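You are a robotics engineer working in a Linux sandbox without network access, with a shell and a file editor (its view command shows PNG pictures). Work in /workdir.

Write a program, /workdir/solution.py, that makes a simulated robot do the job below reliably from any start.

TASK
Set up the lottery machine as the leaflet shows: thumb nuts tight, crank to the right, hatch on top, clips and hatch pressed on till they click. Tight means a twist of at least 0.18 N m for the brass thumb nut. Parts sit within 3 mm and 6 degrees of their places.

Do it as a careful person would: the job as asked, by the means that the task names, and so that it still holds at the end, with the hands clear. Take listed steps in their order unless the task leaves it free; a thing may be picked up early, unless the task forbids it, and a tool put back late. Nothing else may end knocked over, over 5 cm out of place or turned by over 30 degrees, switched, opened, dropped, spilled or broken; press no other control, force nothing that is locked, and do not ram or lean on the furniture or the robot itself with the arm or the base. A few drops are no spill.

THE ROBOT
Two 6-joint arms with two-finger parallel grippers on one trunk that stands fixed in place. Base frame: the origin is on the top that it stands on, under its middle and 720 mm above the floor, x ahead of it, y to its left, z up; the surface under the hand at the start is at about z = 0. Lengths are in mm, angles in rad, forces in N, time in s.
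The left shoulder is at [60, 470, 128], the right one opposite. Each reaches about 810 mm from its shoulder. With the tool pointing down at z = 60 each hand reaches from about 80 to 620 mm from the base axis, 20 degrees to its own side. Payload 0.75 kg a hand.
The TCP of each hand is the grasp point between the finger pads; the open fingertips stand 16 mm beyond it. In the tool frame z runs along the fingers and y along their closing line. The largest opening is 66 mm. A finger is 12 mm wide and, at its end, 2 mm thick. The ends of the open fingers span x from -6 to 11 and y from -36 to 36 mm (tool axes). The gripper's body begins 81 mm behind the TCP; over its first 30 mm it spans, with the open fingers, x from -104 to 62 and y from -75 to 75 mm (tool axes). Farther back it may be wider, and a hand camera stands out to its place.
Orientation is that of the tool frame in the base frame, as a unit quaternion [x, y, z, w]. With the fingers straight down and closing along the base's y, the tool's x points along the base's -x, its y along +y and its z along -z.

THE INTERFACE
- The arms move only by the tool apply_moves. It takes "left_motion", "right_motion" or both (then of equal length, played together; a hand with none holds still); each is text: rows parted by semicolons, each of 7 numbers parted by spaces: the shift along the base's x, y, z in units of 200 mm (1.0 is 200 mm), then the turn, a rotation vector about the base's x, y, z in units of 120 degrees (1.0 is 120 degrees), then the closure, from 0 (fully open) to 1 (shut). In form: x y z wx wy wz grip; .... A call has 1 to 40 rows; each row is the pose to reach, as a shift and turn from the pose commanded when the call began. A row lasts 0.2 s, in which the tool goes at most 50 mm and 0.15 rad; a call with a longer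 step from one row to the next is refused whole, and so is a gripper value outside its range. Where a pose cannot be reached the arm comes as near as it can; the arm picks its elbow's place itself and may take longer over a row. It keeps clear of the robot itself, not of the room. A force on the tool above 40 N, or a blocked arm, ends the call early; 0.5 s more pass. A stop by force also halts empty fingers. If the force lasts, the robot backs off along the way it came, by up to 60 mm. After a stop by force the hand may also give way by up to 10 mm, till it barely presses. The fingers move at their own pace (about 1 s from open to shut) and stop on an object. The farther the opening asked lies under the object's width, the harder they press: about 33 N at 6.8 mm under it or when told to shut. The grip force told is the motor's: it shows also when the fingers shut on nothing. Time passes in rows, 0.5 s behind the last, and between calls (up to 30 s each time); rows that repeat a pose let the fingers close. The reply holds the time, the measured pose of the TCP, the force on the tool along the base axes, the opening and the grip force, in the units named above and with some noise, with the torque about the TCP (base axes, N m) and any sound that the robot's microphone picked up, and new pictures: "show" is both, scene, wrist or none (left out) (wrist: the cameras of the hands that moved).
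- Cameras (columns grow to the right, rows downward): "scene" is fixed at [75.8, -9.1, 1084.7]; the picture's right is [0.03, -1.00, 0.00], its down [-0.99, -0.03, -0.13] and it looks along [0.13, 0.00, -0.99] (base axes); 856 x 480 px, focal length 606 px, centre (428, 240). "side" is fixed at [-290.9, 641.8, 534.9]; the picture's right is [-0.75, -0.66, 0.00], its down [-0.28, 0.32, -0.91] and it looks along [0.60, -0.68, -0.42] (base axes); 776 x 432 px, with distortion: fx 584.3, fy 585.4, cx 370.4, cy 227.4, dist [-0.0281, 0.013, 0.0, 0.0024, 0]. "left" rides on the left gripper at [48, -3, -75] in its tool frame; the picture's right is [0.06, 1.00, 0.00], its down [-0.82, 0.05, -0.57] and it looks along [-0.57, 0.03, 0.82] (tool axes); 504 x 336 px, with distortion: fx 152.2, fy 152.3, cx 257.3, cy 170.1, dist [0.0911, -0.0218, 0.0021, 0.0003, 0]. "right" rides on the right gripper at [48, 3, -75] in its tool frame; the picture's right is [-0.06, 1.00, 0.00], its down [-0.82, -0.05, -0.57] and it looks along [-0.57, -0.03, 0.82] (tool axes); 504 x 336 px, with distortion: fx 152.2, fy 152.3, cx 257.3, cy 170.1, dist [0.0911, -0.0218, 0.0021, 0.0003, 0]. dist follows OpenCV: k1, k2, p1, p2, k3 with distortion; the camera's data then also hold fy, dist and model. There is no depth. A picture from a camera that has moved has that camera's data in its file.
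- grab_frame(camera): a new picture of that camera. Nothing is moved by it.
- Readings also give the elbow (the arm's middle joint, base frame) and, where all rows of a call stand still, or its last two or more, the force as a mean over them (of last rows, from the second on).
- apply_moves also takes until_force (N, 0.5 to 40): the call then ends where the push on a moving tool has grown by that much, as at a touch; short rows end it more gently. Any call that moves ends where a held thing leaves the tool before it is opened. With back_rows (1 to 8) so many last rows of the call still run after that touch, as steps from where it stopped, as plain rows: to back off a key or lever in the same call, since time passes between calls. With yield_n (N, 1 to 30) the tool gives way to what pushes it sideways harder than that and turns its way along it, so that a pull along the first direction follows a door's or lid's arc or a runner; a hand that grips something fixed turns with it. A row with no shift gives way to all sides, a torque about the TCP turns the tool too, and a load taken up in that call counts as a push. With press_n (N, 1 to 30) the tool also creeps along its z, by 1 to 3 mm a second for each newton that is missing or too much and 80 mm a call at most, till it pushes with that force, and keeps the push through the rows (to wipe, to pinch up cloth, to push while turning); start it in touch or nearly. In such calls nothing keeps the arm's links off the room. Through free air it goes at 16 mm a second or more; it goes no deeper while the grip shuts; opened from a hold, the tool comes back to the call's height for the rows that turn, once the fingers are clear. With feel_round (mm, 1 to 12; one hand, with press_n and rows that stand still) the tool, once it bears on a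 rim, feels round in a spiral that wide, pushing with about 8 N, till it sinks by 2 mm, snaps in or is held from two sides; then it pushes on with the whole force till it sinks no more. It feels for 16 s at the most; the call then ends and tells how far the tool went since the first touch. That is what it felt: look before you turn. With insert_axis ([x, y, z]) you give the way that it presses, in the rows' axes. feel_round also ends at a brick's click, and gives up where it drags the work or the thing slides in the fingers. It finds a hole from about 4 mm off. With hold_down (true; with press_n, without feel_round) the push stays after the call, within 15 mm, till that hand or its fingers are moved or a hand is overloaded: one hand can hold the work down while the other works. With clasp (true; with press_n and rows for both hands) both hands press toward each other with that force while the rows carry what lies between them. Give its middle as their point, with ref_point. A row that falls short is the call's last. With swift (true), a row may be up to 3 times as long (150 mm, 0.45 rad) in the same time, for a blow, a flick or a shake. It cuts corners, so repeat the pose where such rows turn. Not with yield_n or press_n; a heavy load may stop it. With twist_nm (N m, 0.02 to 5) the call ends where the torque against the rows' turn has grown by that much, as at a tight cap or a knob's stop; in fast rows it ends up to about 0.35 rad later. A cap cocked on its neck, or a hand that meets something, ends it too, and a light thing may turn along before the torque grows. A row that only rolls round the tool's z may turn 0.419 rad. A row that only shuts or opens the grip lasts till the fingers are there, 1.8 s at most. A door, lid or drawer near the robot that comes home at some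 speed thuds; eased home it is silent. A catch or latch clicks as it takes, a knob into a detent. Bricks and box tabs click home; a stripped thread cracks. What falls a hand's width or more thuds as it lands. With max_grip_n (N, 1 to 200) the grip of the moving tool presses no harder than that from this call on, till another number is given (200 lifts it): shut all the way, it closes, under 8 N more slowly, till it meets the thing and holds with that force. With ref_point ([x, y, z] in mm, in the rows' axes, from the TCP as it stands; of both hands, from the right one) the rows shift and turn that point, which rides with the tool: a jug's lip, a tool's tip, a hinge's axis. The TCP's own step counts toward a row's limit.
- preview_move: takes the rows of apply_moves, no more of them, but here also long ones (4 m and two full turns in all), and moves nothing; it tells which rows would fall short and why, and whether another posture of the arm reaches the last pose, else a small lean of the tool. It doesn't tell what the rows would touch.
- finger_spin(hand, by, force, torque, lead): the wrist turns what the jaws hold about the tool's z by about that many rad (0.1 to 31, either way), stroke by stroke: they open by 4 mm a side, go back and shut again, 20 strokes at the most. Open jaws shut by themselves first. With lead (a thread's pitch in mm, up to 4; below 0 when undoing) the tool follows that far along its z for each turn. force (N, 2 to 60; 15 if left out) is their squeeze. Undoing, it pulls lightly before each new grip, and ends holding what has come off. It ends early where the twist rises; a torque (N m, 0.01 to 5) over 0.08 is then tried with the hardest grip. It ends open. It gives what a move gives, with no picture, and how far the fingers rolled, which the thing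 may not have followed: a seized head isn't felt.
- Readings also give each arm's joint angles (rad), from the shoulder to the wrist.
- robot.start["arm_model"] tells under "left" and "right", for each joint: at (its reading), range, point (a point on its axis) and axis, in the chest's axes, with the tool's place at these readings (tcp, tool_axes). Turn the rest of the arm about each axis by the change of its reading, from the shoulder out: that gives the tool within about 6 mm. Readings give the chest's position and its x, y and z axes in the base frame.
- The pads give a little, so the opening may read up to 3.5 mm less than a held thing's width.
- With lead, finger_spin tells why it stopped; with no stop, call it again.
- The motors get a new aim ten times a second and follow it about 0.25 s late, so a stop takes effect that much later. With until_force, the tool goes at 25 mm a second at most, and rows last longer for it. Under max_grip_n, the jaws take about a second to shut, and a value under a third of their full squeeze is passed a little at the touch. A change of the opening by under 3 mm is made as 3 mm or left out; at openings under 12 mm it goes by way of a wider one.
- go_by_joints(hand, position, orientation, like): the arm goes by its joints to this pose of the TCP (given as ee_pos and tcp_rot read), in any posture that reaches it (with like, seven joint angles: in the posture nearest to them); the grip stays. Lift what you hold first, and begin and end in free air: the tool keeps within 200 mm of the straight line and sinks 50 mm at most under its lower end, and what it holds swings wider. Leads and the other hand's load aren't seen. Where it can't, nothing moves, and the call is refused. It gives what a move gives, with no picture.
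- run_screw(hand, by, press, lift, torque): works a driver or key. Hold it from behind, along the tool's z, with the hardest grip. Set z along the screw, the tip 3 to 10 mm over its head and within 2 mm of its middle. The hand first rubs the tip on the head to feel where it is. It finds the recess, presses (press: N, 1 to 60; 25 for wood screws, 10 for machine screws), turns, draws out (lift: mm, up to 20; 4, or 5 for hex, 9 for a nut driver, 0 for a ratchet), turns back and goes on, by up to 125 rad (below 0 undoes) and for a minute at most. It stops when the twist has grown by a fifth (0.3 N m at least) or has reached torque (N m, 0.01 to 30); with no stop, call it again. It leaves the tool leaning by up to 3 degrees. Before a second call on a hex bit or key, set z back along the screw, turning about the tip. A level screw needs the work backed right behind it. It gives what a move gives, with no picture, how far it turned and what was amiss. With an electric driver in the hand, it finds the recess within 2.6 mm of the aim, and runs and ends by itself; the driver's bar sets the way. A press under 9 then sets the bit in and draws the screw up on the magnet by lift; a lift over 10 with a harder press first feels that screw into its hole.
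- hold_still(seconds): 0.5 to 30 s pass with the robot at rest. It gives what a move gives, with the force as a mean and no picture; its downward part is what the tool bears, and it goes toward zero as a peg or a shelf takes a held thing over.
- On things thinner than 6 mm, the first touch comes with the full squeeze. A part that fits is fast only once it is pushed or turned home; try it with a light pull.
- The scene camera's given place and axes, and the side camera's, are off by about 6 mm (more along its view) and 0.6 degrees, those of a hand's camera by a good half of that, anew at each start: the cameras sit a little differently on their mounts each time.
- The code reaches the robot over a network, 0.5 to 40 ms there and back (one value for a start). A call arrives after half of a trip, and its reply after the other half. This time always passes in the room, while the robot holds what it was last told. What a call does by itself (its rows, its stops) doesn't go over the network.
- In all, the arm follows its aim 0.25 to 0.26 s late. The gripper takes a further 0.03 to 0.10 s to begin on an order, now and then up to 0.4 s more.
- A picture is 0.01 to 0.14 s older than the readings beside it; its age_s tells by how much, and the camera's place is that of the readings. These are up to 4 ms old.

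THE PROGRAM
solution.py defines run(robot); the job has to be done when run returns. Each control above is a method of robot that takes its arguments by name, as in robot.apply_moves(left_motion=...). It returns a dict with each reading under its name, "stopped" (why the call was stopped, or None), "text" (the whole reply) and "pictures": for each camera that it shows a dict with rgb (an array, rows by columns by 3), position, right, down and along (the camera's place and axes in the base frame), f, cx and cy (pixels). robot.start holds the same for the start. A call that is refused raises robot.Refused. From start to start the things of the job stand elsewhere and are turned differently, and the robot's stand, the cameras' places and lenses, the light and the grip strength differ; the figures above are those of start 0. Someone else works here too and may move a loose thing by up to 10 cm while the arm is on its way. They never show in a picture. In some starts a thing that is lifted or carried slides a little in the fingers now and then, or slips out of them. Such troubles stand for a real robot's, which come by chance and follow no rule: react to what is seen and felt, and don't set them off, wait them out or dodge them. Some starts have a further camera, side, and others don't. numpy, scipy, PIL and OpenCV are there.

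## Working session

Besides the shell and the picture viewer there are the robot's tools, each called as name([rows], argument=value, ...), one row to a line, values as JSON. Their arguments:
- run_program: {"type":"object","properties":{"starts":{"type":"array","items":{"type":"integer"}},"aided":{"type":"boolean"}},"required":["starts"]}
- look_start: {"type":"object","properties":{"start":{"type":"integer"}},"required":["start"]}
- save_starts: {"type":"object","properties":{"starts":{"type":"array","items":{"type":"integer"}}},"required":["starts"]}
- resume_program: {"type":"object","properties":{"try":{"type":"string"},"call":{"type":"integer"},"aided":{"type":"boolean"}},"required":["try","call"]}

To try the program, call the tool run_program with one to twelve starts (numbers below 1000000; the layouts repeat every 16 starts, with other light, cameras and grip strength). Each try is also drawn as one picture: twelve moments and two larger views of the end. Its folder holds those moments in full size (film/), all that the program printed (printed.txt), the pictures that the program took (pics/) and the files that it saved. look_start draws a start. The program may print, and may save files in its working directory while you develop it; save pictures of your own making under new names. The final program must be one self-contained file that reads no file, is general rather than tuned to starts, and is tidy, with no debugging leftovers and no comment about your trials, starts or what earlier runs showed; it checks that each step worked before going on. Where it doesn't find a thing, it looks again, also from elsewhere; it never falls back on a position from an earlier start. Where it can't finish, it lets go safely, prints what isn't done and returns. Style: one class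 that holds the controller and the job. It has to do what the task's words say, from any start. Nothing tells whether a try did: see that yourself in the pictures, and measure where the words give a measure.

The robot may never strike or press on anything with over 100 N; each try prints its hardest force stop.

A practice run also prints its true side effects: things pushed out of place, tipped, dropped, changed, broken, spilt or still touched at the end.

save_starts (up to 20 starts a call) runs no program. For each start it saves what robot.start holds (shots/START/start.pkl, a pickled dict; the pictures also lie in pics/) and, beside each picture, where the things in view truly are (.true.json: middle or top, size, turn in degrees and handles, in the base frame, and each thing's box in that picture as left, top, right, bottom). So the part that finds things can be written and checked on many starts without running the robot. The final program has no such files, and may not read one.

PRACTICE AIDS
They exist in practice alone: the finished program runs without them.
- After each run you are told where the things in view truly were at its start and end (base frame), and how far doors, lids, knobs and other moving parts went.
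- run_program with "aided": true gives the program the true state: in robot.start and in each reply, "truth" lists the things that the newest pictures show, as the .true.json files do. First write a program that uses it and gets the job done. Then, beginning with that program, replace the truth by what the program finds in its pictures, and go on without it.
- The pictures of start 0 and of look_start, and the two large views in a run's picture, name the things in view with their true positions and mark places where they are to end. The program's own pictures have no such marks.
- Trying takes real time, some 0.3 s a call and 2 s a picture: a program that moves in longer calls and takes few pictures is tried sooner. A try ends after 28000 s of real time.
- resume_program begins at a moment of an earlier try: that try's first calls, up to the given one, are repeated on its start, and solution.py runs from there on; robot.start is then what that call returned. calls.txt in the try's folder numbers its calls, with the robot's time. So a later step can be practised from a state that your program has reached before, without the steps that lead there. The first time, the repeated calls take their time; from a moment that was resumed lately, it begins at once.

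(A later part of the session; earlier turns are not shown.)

```bash
cd /workdir; cat src/c_vision.py src/d_arm.py src/e_kit.py
```

```text
# ---------------------------------------------------------------- pictures
def new_view(picture):
    """One picture with its camera; T is the camera's pose."""
    U, _, V = np.linalg.svd(np.c_[picture['right'], picture['down'], picture['along']])
    rgb = np.ascontiguousarray(picture['rgb'])
    return SimpleNamespace(
        rgb=rgb, tone=cv2.GaussianBlur(rgb.astype(np.float32), (0, 0), .6), size=np.array(rgb.shape[1::-1]),
        f=np.array([picture['f'], picture.get('fy', picture['f'])]), c=np.array([picture['cx'], picture['cy']]) - .45,
        dist=np.asarray(picture.get('dist', np.zeros(5)), float), T=pose(picture['position'], U @ V), distances=None)


def project(v, P):
    """Pixels of points given in the camera's frame."""
    q = P[..., :2] / np.maximum(P[..., 2:], 1e-3)
    x, y = q[..., 0], q[..., 1]
    k1, k2, p1, p2, k3 = v.dist
    r2 = np.minimum(x * x + y * y, 4.)
    k = 1 + r2 * (k1 + r2 * (k2 + r2 * k3))
    return np.stack([x * k + 2 * p1 * x * y + p2 * (r2 + 2 * x * x),
                     y * k + p1 * (r2 + 2 * y * y) + 2 * p2 * x * y], -1) * v.f + v.c


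def in_sight(v, P, margin=3):
    uv = project(v, P)
    return (P[:, 2] > 5) & (uv > margin).all(1) & (uv < v.size - 1 - margin).all(1)


def sample(image, uv):
    flat_uv = uv.reshape(-1, 2).astype(np.float32)
    grid = np.vstack([flat_uv, np.zeros((-len(flat_uv) % 512 or 512, 2), np.float32)]).reshape(-1, 512, 2)
    got = cv2.remap(image, grid, None, cv2.INTER_LINEAR, borderMode=cv2.BORDER_REPLICATE)
    return got.reshape(grid.size // 2, -1)[:len(flat_uv)].reshape(*uv.shape[:-1], got.size * 2 // grid.size)


def visible_edges(v, shape, T, others):
    """The edge samples of a shape at T that this view shows past the others (shape, pose), and their lines."""
    C = inv(v.T) @ T
    P, D, keep, sharp = edges_from(shape, inv(C)[:3, 3])
    keep &= in_sight(v, put(C, P))
    for s, B in [(shape, T)] + others:
        if keep.any():
            keep[keep] = ~hides(s, put(inv(B) @ T, sharp[keep]), put(inv(B), v.T[:3, 3]))
    seen = put(C, P[keep])
    uv = project(v, seen)
    J = np.stack([(project(v, seen + .01 * e) - uv) / .01 for e in np.eye(3)], -1)
    along = np.einsum('nij,nj->ni', J, D[keep] @ C[:3, :3].T)
    normal = unit(np.c_[-along[:, 1], along[:, 0]])
    return SimpleNamespace(seen=seen, uv=uv, normal=normal, slope=np.einsum('ni,nij->nj', normal, J),
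                           weight=np.minimum(1, norm(along) * 1.2))


def seek(v, uv, normal, reach):
    """How far along each normal the nearest clear edge of the picture lies, and how clear it is."""
    steps = np.arange(-reach - 1.5, reach + 1.51, .5)
    line = uv[:, None] + steps[None, :, None] * normal[:, None]
    along = np.c_[normal[:, 1], -normal[:, 0]][:, None]
    profile = sum(sample(v.tone, line + k * along) for k in (-1, 0, 1)) / 3
    g = norm(profile[:, 2:] - profile[:, :-2])
    mid, steps = g[:, 1:-1], steps[2:-2]
    clear = mid ** 2 / (mid ** 2 + 12. ** 2) * ((mid >= g[:, :-2]) & (mid > g[:, 2:]))
    i, n = (clear * np.exp(-.5 * (steps / (reach * .6)) ** 2)).argmax(1), np.arange(len(uv))
    a, b, c = g[n, i], g[n, i + 1], g[n, i + 2]
    return steps[i] + .5 * np.clip(.5 * (a - c) / np.minimum(a - 2 * b + c, -1e-6), -1, 1), clear[n, i]


def edge_distances(v):
    """For faint and for strong edges, and for eight directions: each pixel's distance from the nearest edge."""
    if v.distances is None:
        gx, gy = (cv2.Sobel(v.tone, cv2.CV_32F, *d, scale=1 / 8) for d in ((1, 0), (0, 1)))
        xx, yy, xy = (gx * gx).sum(2), (gy * gy).sum(2), (gx * gy).sum(2)
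        angle = .5 * np.arctan2(2 * xy, xx - yy)
        size = np.sqrt(.5 * (xx + yy + np.hypot(xx - yy, 2 * xy)))
        grid = np.dstack(np.meshgrid(*[np.arange(n, dtype=np.float32) for n in v.size]))
        step = np.dstack([np.cos(angle), np.sin(angle)])
        crest = np.all([size >= cv2.remap(size, grid + k * step, None, cv2.INTER_LINEAR) for k in (-1, 1)], 0)
        v.distances = np.array([[cv2.distanceTransform(
            np.uint8(~(crest & (size > least) & (np.abs(wrap(angle - k * np.pi / 8, np.pi)) < .33))), cv2.DIST_L2, 3)
            for k in range(8)] for least in (7, 18)]).clip(0, 50)
    return v.distances


def search(v, lines, pivot, sigma, rng, count=1500, rounds=6):
    """Random search for the change about the pivot that lays the edge samples on the picture's edges."""
    C = inv(v.T) @ pivot
    some = rng.permutation(len(lines.seen))[:200]
    P, normal, weight = put(inv(C), lines.seen[some]), lines.normal[some], lines.weight[some]
    bins = np.round(np.arctan2(normal[:, 1], normal[:, 0]) * 8 / np.pi).astype(int) % 8
    x = rng.normal(size=(count, 6))
    x[0] = 0
    for k in range(rounds):
        change = x * sigma
        moved = P @ Rotation.from_rotvec(change[:, 3:]).as_matrix().transpose(0, 2, 1) + change[:, None, :3]
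        at = np.clip(project(v, put(C, moved)).round(), 0, v.size - 1).astype(int)
        width = 4 * .3 ** (k / (rounds - 1))
        near = (1 / (1 + (edge_distances(v)[:, bins, at[..., 1], at[..., 0]] / width) ** 2)).mean(0)
        best = x[np.argsort(.004 * (x ** 2).sum(1) - near @ weight / weight.sum())[:max(6, 40 >> k)]]
        x = best[rng.integers(len(best), size=count // 2)] + rng.normal(size=(count // 2, 6)) * .4 * .65 ** k
        x[:len(best)] = best
    return best[0] * sigma


def slopes(v, lines, pivot):
    """How each edge sample moves across its line as the body shifts along and turns about the pivot's axes."""
    C = inv(v.T) @ pivot
    g = lines.slope @ C[:3, :3]
    return np.c_[g, np.cross(put(inv(C), lines.seen), g)]


def fit(v, shape, T, others, pivot, sigma, rng=None, reaches=(3, 2, 1.5, 1.5)):
    """Fits a shape, expected at T give or take sigma about the pivot, to the picture's edges.

    With rng, a coarse search goes first. The score is the share of the edges that were met."""
    x, relative = np.zeros(6), inv(pivot) @ T
    if rng is not None:
        lines = visible_edges(v, shape, T, others)
        if len(lines.seen) > 8:
            x = search(v, lines, pivot, sigma, rng)
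    for reach in reaches:
        lines = visible_edges(v, shape, pivot @ screw(x) @ relative, others)
        J, (r, clear) = slopes(v, lines, pivot @ pose(x[:3])), seek(v, lines.uv, lines.normal, reach)
        step = np.zeros(6)
        for scale in np.array([.9, .6, .45, .4, .4]) * reach:
            W = clear * lines.weight / (1 + ((r - J @ step) / scale) ** 2) ** 2 / max(1, reach / 2) ** 2
            H = J.T @ (J * W[:, None])
            step = np.linalg.solve(H + np.diag(sigma ** -2.), J.T @ (W * r) - x / sigma ** 2)
        x = x + step
    met = (clear * lines.weight * np.exp(-.5 * ((r - J @ step) / .6) ** 2)).sum()
    count = lines.weight.sum()
    return SimpleNamespace(T=pivot @ screw(x) @ relative, change=x, H=H, count=count, score=met / (count + 5))


# ---------------------------------------------------------------- an arm's chain
UPPER, FORE, HAND = 305.85, 300., 199.75
LINKS = (('z', 0), ('y', UPPER), ('y', 0), ('z', FORE), ('y', 0), ('z', HAND))
LOWEST, HIGHEST = np.array([[-2.6, -1.4, .35, -2.2, .4, -2.93], [2.6, 1.3, 2.8, 2.2, 2.12, 2.93]])
STIFFNESS = np.array([90, 240, 215, 40, 42, 10.])           # N m for a radian between command and joint
SLACK = np.array([4.5, 4.7, 3.2, 1.2, .6, 3.8]) * 1e-3      # how far friction holds an unloaded joint off its command
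LEVER = np.array([500, 500, 400, 200, 200, 110.])           # about how far a radian of each joint moves the hand
CAMERAS = dict(left=pose((48, -2.86, -74.6), [[.06, -.8166, -.5742], [.9982, .0485, .035], [-.0006, -.5753, .818]]),
               right=pose((48, 2.86, -74.6), [[-.0587, -.8165, -.5744], [.9983, -.0478, -.0341], [.0004, -.5754, .8179]]))


def chain(shoulder, q):
    """The frames of the six joints and, last, of the tool."""
    T, frames = pose(shoulder), []
    for (axis, length), angle in zip(LINKS, np.degrees(q)):
        frames.append(T @ turn(axis, angle))
        T = frames[-1] @ shift(z=length)
    return frames + [T]


def solve(shoulder, T):
    """The joint angles for a pose of the tool, or None where it is too far off."""
    x, y, z = T[:3, 3] - HAND * T[:3, 2] - shoulder
    bend = (x * x + y * y + z * z - UPPER ** 2 - FORE ** 2) / (2 * UPPER * FORE)
    if abs(bend) > 1:
        return None
    waist, elbow = np.arctan2(y, x), np.arccos(bend)
    lean = np.arctan2(np.hypot(x, y), z) - np.arctan2(FORE * np.sin(elbow), UPPER + FORE * bend)
    M = (turn('y', -np.degrees(lean + elbow)) @ turn('z', -np.degrees(waist)) @ T)[:3, :3]
    return np.array([waist, lean, elbow, np.arctan2(M[1, 2], M[0, 2]), np.arccos(np.clip(M[2, 2], -1, 1)),
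                     np.arctan2(M[2, 1], -M[2, 0])])


def jacobian(shoulder, q, point):
    """Shift of a point of the hand (rows 0 to 2) and its turn (3 to 5) for a radian of each joint."""
    frames = chain(shoulder, q)
    axes = np.array([T[:3, 'xyz'.index(axis)] for T, (axis, _) in zip(frames, LINKS)])
    return np.c_[np.cross(axes, point - np.array([T[:3, 3] for T in frames[:6]])), axes].T


def sag(q):
    """How far the arm's weight turns each joint from its command."""
    frames, moment, torques = chain(np.zeros(3), q), np.zeros(3), np.zeros(6)
    for j, weight in ((4, (0, 0, .41)), (3, (0, 0, 0)), (2, (0, 0, 1.72)), (1, (.85, 0, 4.7))):
        moment += np.cross(frames[j][:3, :3] @ weight, (0, 0, -1))
        torques[j] = moment @ frames[j][:3, 'xyz'.index(LINKS[j][0])]
    return torques / STIFFNESS


def between(A, B, t):
    """The pose a share t of the straight way from A to B."""
    return pose(A[:3, 3] + t * (B - A)[:3, 3], (screw(np.r_[0, 0, 0, t * rotvec(B @ inv(A))]) @ A)[:3, :3])


# ---------------------------------------------------------------- what is known of each kind of part
def kind(shape, turns, grips=(), lift=0, key=(0, 0, 0)):
    """turns: how many turns about z look alike. grips: point, direction of the closing line and width.

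    lift: how far the part has to rise to come free of its seat. key: the point that meets the seat first."""
    return SimpleNamespace(shape=shape, alike=[turn('z', 360 * k / turns) for k in range(turns)], grips=grips,
                           lift=lift, key=np.array(key, float))


KINDS = dict(
    plinth=kind(plinth_shape(), 1),
    upright=kind(upright_shape(), 1, [((-28, 0, 112), yaw, 35.4) for yaw in (0, 180)], 20, (18, 0, 0)),
    nut=kind(nut_shape(), 24, [((0, 0, 14), 0, 26)], 12),
    dish=kind(dish_shape(), 2, [((0, 0, 16), 0, 52)], 7),
    drum=kind(drum_shape(), 1, [((0, 0, 120), yaw, 52) for yaw in (90, 270)], 18, (0, 0, 70)),
    clip=kind(clip_shape(), 2, [((0, 0, 14), 0, 45)], 6),
    hatch=kind(hatch_shape(), 24, [((0, 0, 22), 0, 17.6)], 7),
    sign=kind(sign_shape(), 1, [((0, 0, 125), yaw, 8) for yaw in (0, 180)], 24),
    bell=kind(bell_shape(), 24, [((0, 0, 68), 0, 14.2)], 7),
    large_board=kind(box_shape(160, 115, 8, 1.5), 2),
    small_board=kind(box_shape(105, 130, 8, 1.5), 2),
    leaflet=kind(leaflet_shape(), 2))

# The leaflet's steps: each part's place in the plinth's frame (x to the right, y to the back).
STEPS = (('upright', flat(-68, 40, TOP, 180)), ('upright', flat(68, 40, TOP, 0)),
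         ('nut', shift(-86, 40, TOP + 8)), ('nut', shift(86, 40, TOP + 8)),
         ('dish', shift(0, -58, TOP)), ('drum', shift(0, 40, TOP + 42)),
         ('clip', shift(-40, 40, TOP + 119)), ('clip', shift(40, 40, TOP + 119)),
         ('hatch', shift(0, 40, TOP + 175)), ('sign', shift(-90, -54, TOP)), ('bell', shift(86, -54, TOP)))

# How far a pose is expected to be off: of a thing that stands, and of one in the hand (about the pads).
STANDING, IN_HAND = spread(3, 3, 1, .3, .3, 1), spread(2.5, .7, 2.5, 1.5, 4, 1.5)

FIXTURES = [(column_shape((52, 0, 700)), HERE)] + [
    (column_shape((112, 0, 25), (68, 25, 170)), shift(60, y)) for y in (-470, 470)]


def grip_pose(point, yaw, tilt):
    """The tool's pose in the part's frame."""
    return shift(*point) @ turn('z', yaw) @ turn('y', tilt) @ DOWN @ shift(*-PAD)
```

```bash
cd /workdir; cat src/f_motion.py src/g_sight.py
```

```text
class Job:
    """Controls both arms and sets up the machine."""

    def __init__(self, robot):
        self.robot, self.reply = robot, robot.start
        self.rng = np.random.default_rng(1)
        self.things, self.plinth = [], None
        self.arms = [self.new_arm('left', 470), self.new_arm('right', -470)]

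    # ------------------------------------------------------------ moving
    def new_arm(self, name, y):
        """The true joints are the read ones plus zero, and turn about base; shoulder is the base as read."""
        U, _, V = np.linalg.svd(CAMERAS[name][:3, :3])
        arm = SimpleNamespace(name=name, side=np.sign(y), shoulder=np.array([60., y, 128]), zero=np.zeros(6),
                              mount=pose(CAMERAS[name][:3, 3], U @ V), width=OPEN, slack=SLACK.copy(),
                              doubt=np.diag(np.r_[np.zeros(6), .4 * SLACK] ** 2), held=None, hold=None)
        v = new_view(self.robot.start['pictures'][name])
        arm.base, arm.lens = arm.shoulder.copy(), SimpleNamespace(size=v.size, f=v.f, c=v.c, dist=v.dist)
        self.guess_command(arm)
        return arm

    def read(self, arm, what):
        return np.array(self.reply[f'{arm.name}_{what}'], float)

    def read_pose(self, arm):
        return pose(self.read(arm, 'ee_pos'), Rotation.from_quat(self.read(arm, 'tcp_rot')).as_matrix())

    def joints(self, arm):
        T = self.read_pose(arm)
        while (q := solve(arm.shoulder, T)) is None:
            T[:3, 3] -= unit(T[:3, 3] - HAND * T[:3, 2] - arm.shoulder)
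        return q + arm.zero

    def tool(self, arm, q=None):
        return chain(arm.base, self.joints(arm) if q is None else q)[-1]

    def reach(self, arm, T, spare=0.):
        """The true joint angles for this pose of the tool, or None."""
        q = solve(arm.base, T)
        if q is not None and (q - arm.zero > LOWEST + spare).all() and (q - arm.zero < HIGHEST - spare).all():
            return q

    def send(self, arm, commands, **options):
        """Plays commanded joint angles as rows, cut to the allowed size. Tells whether all of them were played."""
        poses = [arm.command]
        for q in commands:
            A, B = poses[-1], chain(arm.shoulder, q - arm.zero)[-1]
            n = int(max(norm((B - A)[:3, 3]) / 48, norm(rotvec(B @ inv(A))) / .145)) + 1
            poses += [between(A, B, (k + 1) / n) for k in range(n)]
        poses = poses[1:] or poses
        while poses:
            rows = []
            for T in poses[:40]:
                angle = rotvec(T @ inv(arm.command))
                if norm(angle) > 2.8:
                    break
                rows.append(np.r_[(T - arm.command)[:3, 3] / 200, angle / np.radians(120), 1 - arm.width / OPEN])
            text = ';'.join(' '.join(f'{x:.6f}' for x in row) for row in rows)
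            self.reply = self.robot.apply_moves(**{f'{arm.name}_motion': text}, **options)
            arm.command, poses = poses[len(rows) - 1], poses[len(rows):]
            if self.reply['stopped'] or any('out of reach' in key for key in self.reply):
                self.guess_command(arm)
                return False
        return True

    def glide(self, arm, path, free=True, **options):
        """Moves through true joint angles, a row each, leading each joint by what its friction takes."""
        start = self.joints(arm)
        ways = np.clip(np.diff([start] + list(path), axis=0) * LEVER / .25, -1, 1)
        far = norm((path[-1] - start) * LEVER)
        self.doubt_command(arm, .2 + .003 * far, .03 + .0005 * far)
        sags = [sag(q) for q in path]
        commands = [q - low + (arm.slack + .28 * np.abs(low)) * way for q, low, way in zip(path, sags, ways)]
        done = self.send(arm, commands + commands[-1:] + [path[-1] - sags[-1]], **options)
        if done and free:
            self.learn(arm, path[-1], ways[-1])
        return done

    def learn(self, arm, q, way):
        """A Kalman step: what a move in free air fell short by tells the true command and the joints' friction."""
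        T = self.tool(arm, q)
        J = jacobian(arm.base, q, T[:3, 3])
        to_joints = np.linalg.inv(np.r_[J[:3], T[:3, :3].T @ J[3:]])
        moved = np.abs(way) > .9
        H = np.c_[-to_joints, np.diag(way)][moved]
        noise = (.5 * to_joints[:, :3] @ to_joints[:, :3].T + 4e-6 * np.eye(6))[moved][:, moved]
        gain = arm.doubt @ H.T @ np.linalg.inv(H @ arm.doubt @ H.T + noise)
        x = gain @ np.clip(q - self.joints(arm), -.04, .04)[moved]
        arm.doubt -= gain @ H @ arm.doubt
        arm.command = pose(x[:3]) @ arm.command @ screw(np.r_[0, 0, 0, x[3:6]])
        arm.slack = np.clip(arm.slack + x[6:], 0, 2.5 * SLACK)

    def doubt_command(self, arm, mm, degrees):
        arm.doubt[:6, :6] += np.diag(spread(*[mm] * 3, *[degrees] * 3) ** 2)

    def guess_command(self, arm):
        q = self.joints(arm)
        arm.command = chain(arm.shoulder, q - sag(q) - arm.zero)[-1]
        self.doubt_command(arm, 5, 1)

    def straight(self, arm, goal, pace=12., **options):
        """Moves the tool straight to a pose, at pace mm a row."""
        start = self.tool(arm)
        n = int(max(norm((goal - start)[:3, 3]), 200 * norm(rotvec(goal @ inv(start)))) / pace) + 1
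        path = [solve(arm.base, between(start, goal, (k + 1) / n)) for k in range(n)]
        return all(q is not None for q in path) and self.glide(arm, path, **options)

    def miss(self, arm, goal, points):
        """How far points that ride with the tool are from where the goal would put them."""
        return norm(put(self.tool(arm), points) - put(goal, points)).max()

    def settle(self, arm, goal, points=(PAD,), within=.6, tries=4):
        for _ in range(tries):
            if self.miss(arm, goal, points) < within:
                return True
            self.straight(arm, goal)
        return self.miss(arm, goal, points) < within

    def set_fingers(self, arm, width, **options):
        arm.width = float(np.clip(width, 0, OPEN))
        self.send(arm, [], **options)
        return self.read(arm, 'grip_width')

    # ------------------------------------------------------------ keeping clear
    def obstacles(self, *but):
        return [(t.shape, t.T) for t in self.things
                if t.T is not None and not any(t is other for other in but + tuple(arm.held for arm in self.arms))]

    def links(self, arm, q, width):
        frames = chain(arm.base, q)
        return [(hand_shape(round(float(width))), frames[6]), (LIMB, frames[3])]

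    def surroundings(self, arm, *but):
        other = self.arms[arm is self.arms[0]]
        return self.obstacles(*but) + FIXTURES + self.links(other, self.joints(other), OPEN)

    def room(self, movers, others, limit):
        """The least room that the movers have to the table and the others, or the limit where that is less."""
        for shape, T in movers:
            limit = min(limit, (shape.corners @ T[2, :3]).min() + T[2, 3])
            for other in others:
                limit = gap_between(shape, T, *other, limit)
        return limit

    def movers(self, arm, q):
        links = self.links(arm, q, arm.width if arm.held is None else self.read(arm, 'grip_width'))
        return links + ([(arm.held.shape, links[0][1] @ arm.hold)] if arm.held else [])

    def route(self, arm, goal, margin=22.):
        """Corners of a free way in joint space, found by growing a tree from each end."""
        start, others = self.joints(arm), self.surroundings(arm)
        ends = [(q, min(margin, self.room(self.movers(arm, q), others, margin) - 1.5)) for q in (start, goal)]

        def free(q):
            need = min([margin] + [room + .12 * max(0, norm((q - end) * LEVER) - 6) for end, room in ends])
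            return self.room(self.movers(arm, q), others, need) >= need

        def clear(a, b):
            steps = np.linspace(a, b, int(norm((b - a) * LEVER) / 18) + 3)[1:]
            return all(free(steps[k]) for k in np.argsort([f'{k:08b}'[::-1] for k in range(len(steps))]))

        trees = [[[start]], [[goal]]]
        way = [start, goal] if clear(start, goal) else None
        for k in range(600):
            if way:
                break
            mine, theirs = trees[k % 2], trees[1 - k % 2]
            branch = mine[self.rng.integers(len(mine))]
            q = branch[-1] + self.rng.normal(size=6) * self.rng.uniform(10, 70) / LEVER
            q[1] -= self.rng.uniform(0, .3)
            q = np.clip(q, LOWEST + .05 + arm.zero, HIGHEST - .05 + arm.zero)
            if clear(branch[-1], q):
                mine.append(branch + [q])
                for other in sorted(theirs, key=lambda b: self.tool(arm, b[-1])[2, 3])[-2:] + theirs[:1]:
                    if not way and clear(q, other[-1]):
                        way = (mine[-1] + other[::-1])[::1 - 2 * (k % 2)]
        k = 0
        while way and k < len(way) - 2:
            if clear(way[k], way[k + 2]):
                del way[k + 1]
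            else:
                k += 1
        return way

    def travel(self, arm, goal, margin=22., pace=36.):
        """Goes to true joint angles round whatever is in the way, easing off at each corner."""
        way = self.route(arm, goal, margin) or self.route(arm, goal, margin / 2)
        if not way:
            return False
        path = []
        for a, b in zip(way, way[1:]):
            length = max(norm((b - a) * LEVER), 300 * norm(b[3:] - a[3:]))
            n = int(length / pace) + 3
            speed = np.minimum(np.minimum(np.arange(1, n + 1), np.arange(n, 0, -1)) / 2.5, 1)
            path += list(a + np.outer(np.cumsum(speed) / speed.sum(), b - a))
        return self.glide(arm, path)

    def park(self, arm):
        goal = self.reach(arm, shift(330, arm.side * 470, 300) @ DOWN)
        return norm((goal - self.joints(arm)) * LEVER) < 40 or self.travel(arm, goal)

    # ------------------------------------------------------------ looking with the hands
    def look(self, arm):
        """A picture of the hand's camera, placed by the arm's calibration."""
        self.send(arm, [], show='wrist')
        v = new_view(self.reply['pictures'][arm.name])
        v.q, v.width = self.joints(arm), float(self.read(arm, 'grip_width'))
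        self.place_camera(arm, v)
        return v

    def place_camera(self, arm, v):
        v.tool = self.tool(arm, v.q)
        v.T = v.tool @ arm.mount
        v.hand = (hand_shape(round(v.width), False), v.tool)
        v.load = [(arm.held.shape, v.tool @ arm.hold)] if arm.held else []

    def in_front(self, v, thing):
        """What may hide the thing in this view."""
        span = norm(put(thing.T, thing.shape.middle) - v.T[:3, 3]) + thing.shape.radius
        near = [(s, T) for s, T in self.obstacles(thing) if norm(put(T, s.middle) - v.T[:3, 3]) - s.radius < span]
        return [v.hand] + v.load + near

    def find_mount(self, arm, views):
        """Where the camera sits on the hand, from the fingers' outlines in some of its pictures."""
        v = new_view(self.reply['pictures'][arm.name])
        v.tone, v.T = np.mean([view.tone for view in views], 0), arm.mount
        fits = [fit(v, finger_outline(OPEN), HERE, [], v.T, spread(3, 3, 5, .25, .25, .25), self.rng) for _ in range(3)]
        best = max(fits, key=lambda f: f.score)
        if best.score > .4:
            arm.mount = inv(best.T) @ arm.mount
        return best.score > .4

    def viewpoints(self, arm, count):
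        """Well spread postures from which the hand's camera sees the plinth."""
        others, found = self.surroundings(arm), []
        middle = put(self.plinth.T, (0, 0, TOP))
        azimuth = np.degrees(np.arctan2(*(middle - arm.base)[1::-1]))
        for _ in range(3000):
            lean, tilt, spin, ahead, far = self.rng.uniform((-80, 0, -130, 10, 110), (80, 45, 130, 70, 170))
            T = pose(middle) @ turn('z', azimuth + lean) @ turn('y', -tilt) @ turn('z', spin - lean) @ DOWN
            q = self.reach(arm, T @ shift(-ahead, 0, -far), .15)
            if q is not None and self.room(self.links(arm, q, OPEN), others, 45) >= 45:
                found.append(q)
            if len(found) == 60:
                break
        found, chosen = np.array(found), [int(np.argmin([abs(q[3]) + abs(q[5]) for q in found]))]
        while len(chosen) < count:
            gaps = norm((found[:, None] - found[chosen]) * (3, 2, 1.5, 2, 1.5, .8))
            chosen.append(int(gaps.min(1).argmax()))
        return sorted(found[chosen], key=lambda q: q[5] * arm.side)

    def fit_plinth(self, arm, v, sigma, tries):
        """Keeps with the view the best fit of the plinth in it, as the plinth's pose in the camera's frame."""
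        self.place_camera(arm, v)
        others = self.in_front(v, self.plinth)
        for rng in [self.rng] * tries or [None]:
            f = fit(v, self.plinth.shape, self.plinth.T, others, v.T, sigma, rng)
            f = fit(v, self.plinth.shape, f.T, others, f.T, spread(9, 9, 9, 3, 3, 3), reaches=(1.5, 1.5))
            if f.score > v.score:
                v.score, v.plinth = f.score, inv(v.T) @ f.T
                v.weights = np.linalg.cholesky(np.linalg.inv(np.linalg.inv(f.H + np.eye(6) * 1e-3) * .25 +
                                                             np.diag(spread(.2, .2, .2, .06, .06, .06) ** 2))).T

    def solve_arm(self, arm, views, mount):
        """Fits the joints' zeros, the base and the mount to the views. Gives each view's misfit."""
        sigma = np.r_[np.radians([3, 1, 1, 3, 2, 2]), 20, 20, 2, spread(.4, .4, .4, .25, .25, .25)]
        read = [v.q - arm.zero for v in views]

        def misfits(x):
            zero, base, change = np.split(x * sigma, [6, 9])
            return np.array([v.weights @ unscrew(inv(chain(arm.shoulder + base, q + zero)[-1] @ mount @ screw(change)
                                                     @ v.plinth) @ self.plinth.T) for v, q in zip(views, read)])

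        def cost(x):
            r = misfits(x)
            return np.r_[(r / (1 + (r ** 2).sum(1, keepdims=True) / 30) ** .4).ravel(), x]

        x = least_squares(lambda x: np.r_[misfits(x).ravel() / 5, x], np.zeros(15), loss='soft_l1', max_nfev=20).x
        x = least_squares(cost, x, max_nfev=30).x
        arm.zero, base, change = np.split(x * sigma, [6, 9])
        arm.base, arm.mount = arm.shoulder + base, mount @ screw(change)
        for v, q in zip(views, read):
            v.q = q + arm.zero
        return norm(misfits(x))

    def calibrate(self, arm):
        """Learns how the arm truly stands to its readings, from views of the plinth."""
        views, mount = [], None
        for count in (7, 4, 4):
            for q in self.viewpoints(arm, count):
                if self.travel(arm, q, 40):
                    views.append(self.look(arm))
                    views[-1].score = -1
            if mount is None and self.find_mount(arm, views):
                mount = arm.mount
            if mount is None:
                continue
            for sigma, tries in ((spread(9, 9, 7, 3, 3, 3), 2), (spread(3, 3, 3, 1, 1, 1), 1), (spread(2, 2, 2, .5, .5, .5), 0)):
                for v in views:
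                    self.fit_plinth(arm, v, sigma, tries)
                    v.distances = None
                misfits = self.solve_arm(arm, views, mount)
            if sum(m < 6 and v.score > .25 for m, v in zip(misfits, views)) >= 6:
                return True
        return False

    def best_fit(self, v, thing, T, others, pivot, sigma, good):
        """A plain fit, or where that is not good, the best of some searches."""
        best = fit(v, thing.shape, T, others, pivot, sigma)
        for widen in (1, 1.5, 2.5):
            if best.score < good:
                f = fit(v, thing.shape, T, others, pivot, sigma * np.where(sigma > spread(2, 2, 2, .9, .9, .9), widen, 1), self.rng)
                best = f if f.score > best.score + .02 else best
        return best

    def see_machine(self, v):
        """Corrects the pose of the plinth, and with it of all that is set on it."""
        level = flat(*self.plinth.T[:2, 3], 0, yaw_of(self.plinth.T))
        f = self.best_fit(v, self.plinth, level, self.in_front(v, self.plinth), level, STANDING, .45)
        if f.count > 30 and f.score > .3:
            change = f.T @ inv(self.plinth.T)
            for thing in self.things:
                if thing.placed or thing is self.plinth:
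                    thing.T = change @ thing.T
        return f

    def see_held(self, arm, v):
        """Corrects where the held part sits in the hand."""
        pad = v.tool @ shift(*PAD)
        f = self.best_fit(v, arm.held, v.tool @ arm.hold, [v.hand], pad, IN_HAND, .5)
        if f.score > .25:
            arm.hold = inv(v.tool) @ f.T
            v.load = [(arm.held.shape, f.T)]
        return f

    def see_standing(self, v, thing, sigma=spread(4, 4, 1, .4, .4, 5)):
        f = self.best_fit(v, thing, thing.T, self.in_front(v, thing), thing.T, sigma, .55)
        if f.score > .3:
            thing.T = f.T
        return f
```

```bash
cd /workdir; cat src/h_plan.py src/z_dev.py dev/x3.py dev/r.py dev/fake.py dev/p1.py
```

```text
    # ------------------------------------------------------------ choosing a grip
    def strain(self, arm, q):
        """Grows as a posture nears the ends of the joints or the stretched arm."""
        _, _, elbow, roll, pitch, spin = q - arm.zero
        return float((np.maximum(0, [.9 - elbow, abs(roll) - 1.3, .8 - pitch, pitch - 1.9, abs(spin) - 2.6]) ** 2).sum() * 8)

    def stance(self, arm, part, T, grip, width, rise):
        """The best way for the arm to have the part in this grip at T (or a pose that looks alike), or None.

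        The hand has to come and go along its fingers, and to rise with the part."""
        options = []
        for alike in KINDS[part.kind].alike if tilt_of(T) < 45 or part.kind != 'bell' else KINDS[part.kind].alike:
            tool = T @ alike @ grip
            if tool[2, 2] < -.25:
                stops = [tool, tool @ shift(z=-18), tool @ shift(z=-40), shift(z=rise / 2) @ tool, shift(z=rise) @ tool]
                joints = [self.reach(arm, stop, .03) for stop in stops]
                if all(q is not None for q in joints):
                    options.append((max(self.strain(arm, q) for q in joints) + .02 * abs(joints[0][5]), tool, joints))
        best, others = None, self.obstacles(part) + FIXTURES
        for cost, tool, joints in sorted(options, key=lambda o: o[0]):
            if best and cost > best.cost:
                break
            room = 9.
            for q in joints:
                if room > 1.5:
                    room = self.room(self.links(arm, q, min(OPEN, width + 12)), others, room)
            cost += ((9 - room) / 4) ** 2
            if room > 1.5 and (not best or cost < best.cost):
                best = SimpleNamespace(arm=arm, grip=grip, width=width, tool=tool, cost=cost)
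        return best

    def grips(self, part):
        """All the grips for a part that keep the rest of the hand off it."""
        if not hasattr(KINDS[part.kind], 'poses'):
            KINDS[part.kind].poses = [
                (grip, width) for point, yaw, width in KINDS[part.kind].grips for tilt in range(-130, 131, 10)
                if gap_between(hand_shape(min(OPEN, width + 12)), grip := grip_pose(point, yaw, tilt),
                               part.shape, HERE, 5) > 4]
        return KINDS[part.kind].poses

    def blur(self, stance, part, place, host):
        """How uncertain (mm) a picture from just above the place leaves the held part's foot against its host."""
        arm, rise = stance.arm, shift(z=KINDS[part.kind].lift + 3)
        v = SimpleNamespace(**vars(arm.lens), T=rise @ stance.tool @ arm.mount)
        hand, load = (hand_shape(round(stance.width), False), rise @ stance.tool), rise @ stance.tool @ inv(stance.grip)
        key, total = put(place, KINDS[part.kind].key), 0.
        pad = rise @ stance.tool @ shift(*PAD)
        for shape, T, others, pivot, sigma in ((part.shape, load, [hand], pad, IN_HAND),
                                               (host.shape, host.T, [hand, (part.shape, load)], host.T, STANDING)):
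            lines = visible_edges(v, shape, T, others)
            J = slopes(v, lines, pivot) * np.sqrt(lines.weight)[:, None]
            doubt = np.linalg.inv(J.T @ J + np.diag(sigma ** -2.))
            across = inv(pivot)[:3, :2].T
            A = np.c_[across, np.cross(put(inv(pivot), key), across)]
            total += np.trace(A @ doubt @ A.T)
        return np.sqrt(total)

    def placings(self, part, place, host):
        """The stances in which either arm can set the part in its place, with their costs."""
        found = []
        for arm in self.arms:
            for grip, width in self.grips(part):
                stance = self.stance(arm, part, place, grip, width, KINDS[part.kind].lift + 12)
                if stance:
                    stance.lean = 180 - tilt_of(stance.tool)
                    stance.blur = self.blur(stance, part, place, host)
                    stance.cost += (stance.lean / 35) ** 2 + (stance.blur / .6) ** 2
                    found.append(stance)
        return sorted(found, key=lambda s: s.cost)

    def picking(self, part, stance, T=None):
        return self.stance(stance.arm, part, part.T if T is None else T, stance.grip, stance.width, 30)


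# ================================================================ development only
import pickle, time, os, sys
from PIL import Image, ImageDraw
np.set_printoptions(precision=2, suppress=True, linewidth=200)
_log = None
def print(*a):
    global _log
    _log = _log or open('log.txt', 'w')
    _log.write(' '.join('%.2f' % x if isinstance(x, float) else str(x) for x in a) + '\n'); _log.flush()
TRUE_KIND = {'lottery plinth': 'plinth', 'drum upright': 'upright', 'red lottery drum': 'drum', 'green ball dish': 'dish', 'prize sign': 'sign', 'brass thumb nut': 'nut', 'black axle clip': 'clip', 'gold drum hatch': 'hatch', 'brass hand bell': 'bell', 'large lottery parts board': 'large_board', 'small lottery parts board': 'small_board', 'lottery machine leaflet': 'leaflet'}
def true_things(things):
    if isinstance(things, dict): things = things['things']
    out = []
    for t in things:
        k = TRUE_KIND.get(t['name'])
        if not k: continue
        T = flat(*t['centre'][:2], max(0, t['centre'][2] - t['size'][2] / 2) if t['tilt'] else t['foot_top_z'][0], t['yaw'])
        if k == 'small_board': T[2, 3] = 0
        if k == 'drum': T = T @ shift(-21)
        out.append(SimpleNamespace(kind=k, shape=KINDS[k].shape, T=T, placed=False, tilt=t['tilt']))
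    return out
def six(T): return np.r_[T[:3, 3], np.degrees(rotvec(T))]
def overlay(v, shapes, others=(), scale=2, box=None, label=''):
    im = Image.fromarray(v.rgb); box = box or (0, 0, im.width, im.height)
    im = im.crop(box).resize((int((box[2] - box[0]) * scale), int((box[3] - box[1]) * scale)), Image.BICUBIC)
    d = ImageDraw.Draw(im)
    for k, (s, T) in enumerate(shapes):
        for (u, w) in (visible_edges(v, s, T, [o for o in list(others) + list(shapes) if o[1] is not T]).uv + .5 - box[:2]) * scale:
            d.rectangle([u - .5, w - .5, u + .5, w + .5], fill=[(0, 255, 255), (255, 0, 255), (0, 255, 0)][k % 3])
    im = im.rotate(180) if v.size[0] == 504 else im
    ImageDraw.Draw(im).text((3, 3), label, fill=(255, 255, 0))
    return im
class Counter:
    def __init__(s, robot, n=0): s.robot, s.n, s.start, s.Refused = robot, n, robot.start, robot.Refused
    def __getattr__(s, name):
        f = getattr(s.robot, name)
        def call(**kw):
            r = f(**kw); s.n += 1
            if r.get('stopped'): print('   call', s.n, 'stopped:', r['stopped'])
            extra = [f'{k}: {r[k]}' for k in r if not k.startswith(('left_', 'right_', 'chest')) and 'allow a turn' not in k and k not in ('stopped', 'text', 'time_s', 'pictures', 'truth')]
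            if extra and name != 'grab_frame': print('   call', s.n, extra)
            return r
        return call
class Base(Job):
    def __init__(s, robot):
        super().__init__(Counter(robot)); s.pics = 0
    def seed(s):
        s.things = true_things(s.robot.start['truth']); s.plinth = [t for t in s.things if t.kind == 'plinth'][0]
    def save(s, tag):
        things = [SimpleNamespace(**{k: v for k, v in vars(t).items() if k != 'shape'}) for t in s.things]
        arms = [SimpleNamespace(**{**vars(a), 'held': [i for i, t in enumerate(s.things) if t is a.held]}) for a in s.arms]
        pickle.dump(dict(things=things, arms=arms, n=s.robot.n, extra={k: v for k, v in vars(s).items() if k.startswith('keep')}), open(f'state_{s.robot.n}.pkl', 'wb'))
        print(f'== state {tag} at call {s.robot.n}, t={s.reply["time_s"]}, cpu={time.process_time():.0f}')
    def load(s, path):
        d = pickle.load(open(path, 'rb')); s.things, s.arms, s.robot.n = d['things'], d['arms'], d['n']; vars(s).update(d['extra'])
        for t in s.things: t.shape = KINDS[t.kind].shape
        for a in s.arms: a.held = s.things[a.held[0]] if a.held else None
        s.plinth = [t for t in s.things if t.kind == 'plinth'][0]
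    def look(s, arm):
        v = super().look(arm); v.n = s.robot.n
        return v
    def draw(s, v, shapes, tag='', **kw):
        overlay(v, shapes, [v.hand], label=f'{v.n} {tag}', **kw).save(f'o_{v.n:04d}_{tag}.png')
def note(s, v, name, f):
    print('   see', name, 'score %.2f n %.0f' % (f.score, f.count), 'change', f.change * [1, 1, 1, 57, 57, 57])
class Dev(Base):
    def see_machine(s, v): f = super().see_machine(v); note(s, v, 'machine', f); return f
    def see_held(s, arm, v): f = super().see_held(arm, v); note(s, v, 'held', f); return f
    def see_standing(s, v, t, **kw): f = super().see_standing(v, t, **kw); note(s, v, t.kind, f); return f
    def state(s, arm, tag, goal=None):
        print(' ', s.robot.n, tag, '' if goal is None else (s.tool(arm) - goal)[:3, 3].round(1), '' if goal is None else six(s.tool(arm) @ inv(goal))[3:].round(1), 'F', s.read(arm, 'contact_force'), 'w', s.read(arm, 'grip_width'), s.read(arm, 'finger_force'))
    def fetch(s, kind, rel, host=None, ok=lambda p: True):
        place = s.plinth.T @ rel
        part = min([t for t in s.things if t.kind == kind and not t.placed], key=lambda t: norm((t.T - place)[:3, 3]))
        both = [(p.cost + k.cost, p, k) for p in s.placings(part, place, host or s.plinth) if ok(p) and (k := s.picking(part, p))]
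        _, p, k = min(both, key=lambda b: b[0]); arm = p.arm
        print(kind, arm.name, 'lean', p.lean, 'cam', p.tool[2, 0])
        s.park(s.arms[arm is s.arms[0]])
        arm.width = min(OPEN, p.width + 24)
        assert s.travel(arm, s.reach(arm, k.tool @ shift(z=-40)))
        v = s.look(arm); s.see_standing(v, part); s.draw(v, [(part.shape, part.T)], kind + '_pre')
        k = s.picking(part, p)
        s.set_fingers(arm, p.width + 14)
        s.straight(arm, k.tool @ shift(z=-6), 8); s.straight(arm, k.tool); s.settle(arm, k.tool, within=1); s.state(arm, 'at grip', k.tool)
        s.set_fingers(arm, 0); s.state(arm, 'shut', k.tool)
        arm.held, arm.hold = part, inv(s.tool(arm)) @ part.T
        arm.hold[1, 3] -= put(arm.hold, put(k.grip, PAD))[1] if False else 0
        s.doubt_command(arm, 1.5, .3)
        s.straight(arm, shift(z=30) @ k.tool, 8); s.state(arm, 'lifted', shift(z=30) @ k.tool)
        v = s.look(arm); s.see_held(arm, v); s.draw(v, v.load, kind + '_held')
        return arm, part, p
    def aim(s, arm, rel, p, up):
        """tool pose that puts the held part up mm over its place"""
        want = s.plinth.T @ shift(z=up) @ rel
        near = s.plinth.T @ inv(p.plinth) @ p.tool @ arm.hold
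        alike = min(KINDS[arm.held.kind].alike, key=lambda a: norm(rotvec(inv(near) @ want @ a)))
        return want @ alike @ inv(arm.hold)
    def where(s, arm, rel, v=None):
        T = inv(s.plinth.T @ rel) @ s.tool(arm) @ arm.hold; key = KINDS[arm.held.kind].key
        return 'key %s tilt %s' % ((put(T, key) - key).round(2), six(T)[3:].round(2))
    def hover(s, arm, rel, p, n=2):
        p.plinth = s.plinth.T.copy(); K = KINDS[arm.held.kind]; kind = arm.held.kind
        assert s.travel(arm, s.reach(arm, s.aim(arm, rel, p, K.lift + 12)))
        for k in range(n):
            v = s.look(arm); s.see_held(arm, v); s.see_machine(v); s.draw(v, v.load + [(s.plinth.shape, s.plinth.T)], kind + '_hover'); print('   ', s.where(arm, rel))
            goal = s.aim(arm, rel, p, K.lift + 3)
            s.settle(arm, goal, [put(arm.hold, K.key)], .7); s.state(arm, 'hover ' + s.where(arm, rel))
    def leave(s, arm, part, rel, p):
        part.T = s.tool(arm) @ arm.hold
        s.set_fingers(arm, p.width + 12); arm.held = None; part.placed = True; s.doubt_command(arm, 1.5, .3)
        s.straight(arm, s.tool(arm) @ shift(z=-40), 8)
        v = s.look(arm); s.see_machine(v); s.see_standing(v, part, sigma=spread(2, 2, 4, 2, 2, 3)); s.draw(v, [(part.shape, part.T), (s.plinth.shape, s.plinth.T)], part.kind + '_left')
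        print('  RESULT', part.kind, six(inv(s.plinth.T @ rel) @ part.T))
        if part.kind == 'upright':
            s.things = [t for t in s.things if t is not part]; s.keep_merged = getattr(s, 'keep_merged', []) + [rel]; s.remerge()
    def remerge(s):
        s.plinth.shape = merge([(KINDS['plinth'].shape, HERE)] + [(KINDS['upright'].shape, r) for r in getattr(s, 'keep_merged', [])])
    def begin(s):
        s.seed()
        for arm in s.arms: s.park(arm)
        for arm in s.arms: print('calibrated', s.calibrate(arm)); s.park(arm)
        s.save('calibrated')
    def plain(s, kind, rel, host=None):
        arm, part, p = s.fetch(kind, rel, host); K = KINDS[kind]
        s.hover(arm, rel, p); s.save('hover ' + kind)
        for up in [K.lift - 4] + [u for u in (8, 3) if u < K.lift - 6] + [-3]:
            s.straight(arm, s.aim(arm, rel, p, up), 3, free=False); s.state(arm, 'down %d ' % up + s.where(arm, rel))
        v = s.look(arm); s.see_held(arm, v); s.see_machine(v); s.draw(v, v.load + [(s.plinth.shape, s.plinth.T)], kind + '_down'); print('   ', s.where(arm, rel))
        s.leave(arm, part, rel, p); s.save('left ' + kind)
        return part
def run(robot):
    s = Dev(robot); s.begin()
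    for kind, rel in STEPS[:2]: s.plain(kind, rel)
"""kinematic stand-in for the robot: checks that code runs, no physics, blank pictures"""
import pickle, json, numpy as np, sys
sys.path.insert(0,'/workdir')
from scipy.spatial.transform import Rotation
class Fake:
    class Refused(Exception): pass
    def __init__(s, st):
        s.start=pickle.load(open(f'/workdir/shots/{st}/start.pkl','rb'))
        s.start['truth']=json.load(open(f'/workdir/shots/{st}/pics/000_scene.true.json'))['things']
        s.r=dict(s.start); s.r.pop('arm_model'); s.rows=0; s.calls=0
    def apply_moves(s, **kw):
        s.calls+=1
        for h in ('left','right'):
            if h+'_motion' in kw:
                R=np.array([[float(x) for x in r.split()] for r in kw[h+'_motion'].split(';')]); assert len(R)<=40; s.rows+=len(R)
                P=np.vstack([np.zeros(3),R[:,:3]*200]); Q=Rotation.from_rotvec(np.vstack([np.zeros(3),R[:,3:6]*np.radians(120)]))
                assert np.linalg.norm(np.diff(P,axis=0),axis=1).max()<=50 and (Q[1:]*Q[:-1].inv()).magnitude().max()<=.15
                s.r[h+'_ee_pos']=np.array(s.r[h+'_ee_pos'])+P[-1]; s.r[h+'_tcp_rot']=(Q[-1]*Rotation.from_quat(s.r[h+'_tcp_rot'])).as_quat()
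                s.r[h+'_grip_width']=66*(1-R[-1,6])
        return dict(s.r)
    def grab_frame(s, **kw): return dict(s.r)
import sys; sys.path[:0]=['/workdir','/workdir/dev']
from fake import Fake
from solution import *
from builtins import print
for st in map(int,sys.argv[1:]):
    r=Fake(st); s=Base(r); s.seed(); drum=None; print('layout',st)
    for arm in s.arms: s.park(arm)
    for kind,rel in STEPS:
        t0=time.time(); place=s.plinth.T@rel
        part=min([t for t in s.things if t.kind==kind and not t.placed],key=lambda t:norm((t.T-place)[:3,3]))
        P=s.placings(part,place,drum if kind=='hatch' else s.plinth); out=[]
        for p in P:
            k=s.picking(part,p)
            if k: out.append((p.cost+k.cost,p,k))
        out.sort(key=lambda o:o[0])
        print('%-8s %2d %2d %.1fs '%(kind,len(P),len(out),time.time()-t0),' | '.join('%s c%.1f+%.1f lean%3.0f cam%+.1f blur%.2f'%(p.arm.name[0],p.cost,k.cost,p.lean,p.tool[2,0],p.blur) for c,p,k in out[:3]))
        part.T,part.placed=place,True
        if kind=='drum': drum=part
        if kind=='upright': s.things=[t for t in s.things if t is not part]; s.plinth.shape=merge([(s.plinth.shape,HERE),(part.shape,rel)])
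```

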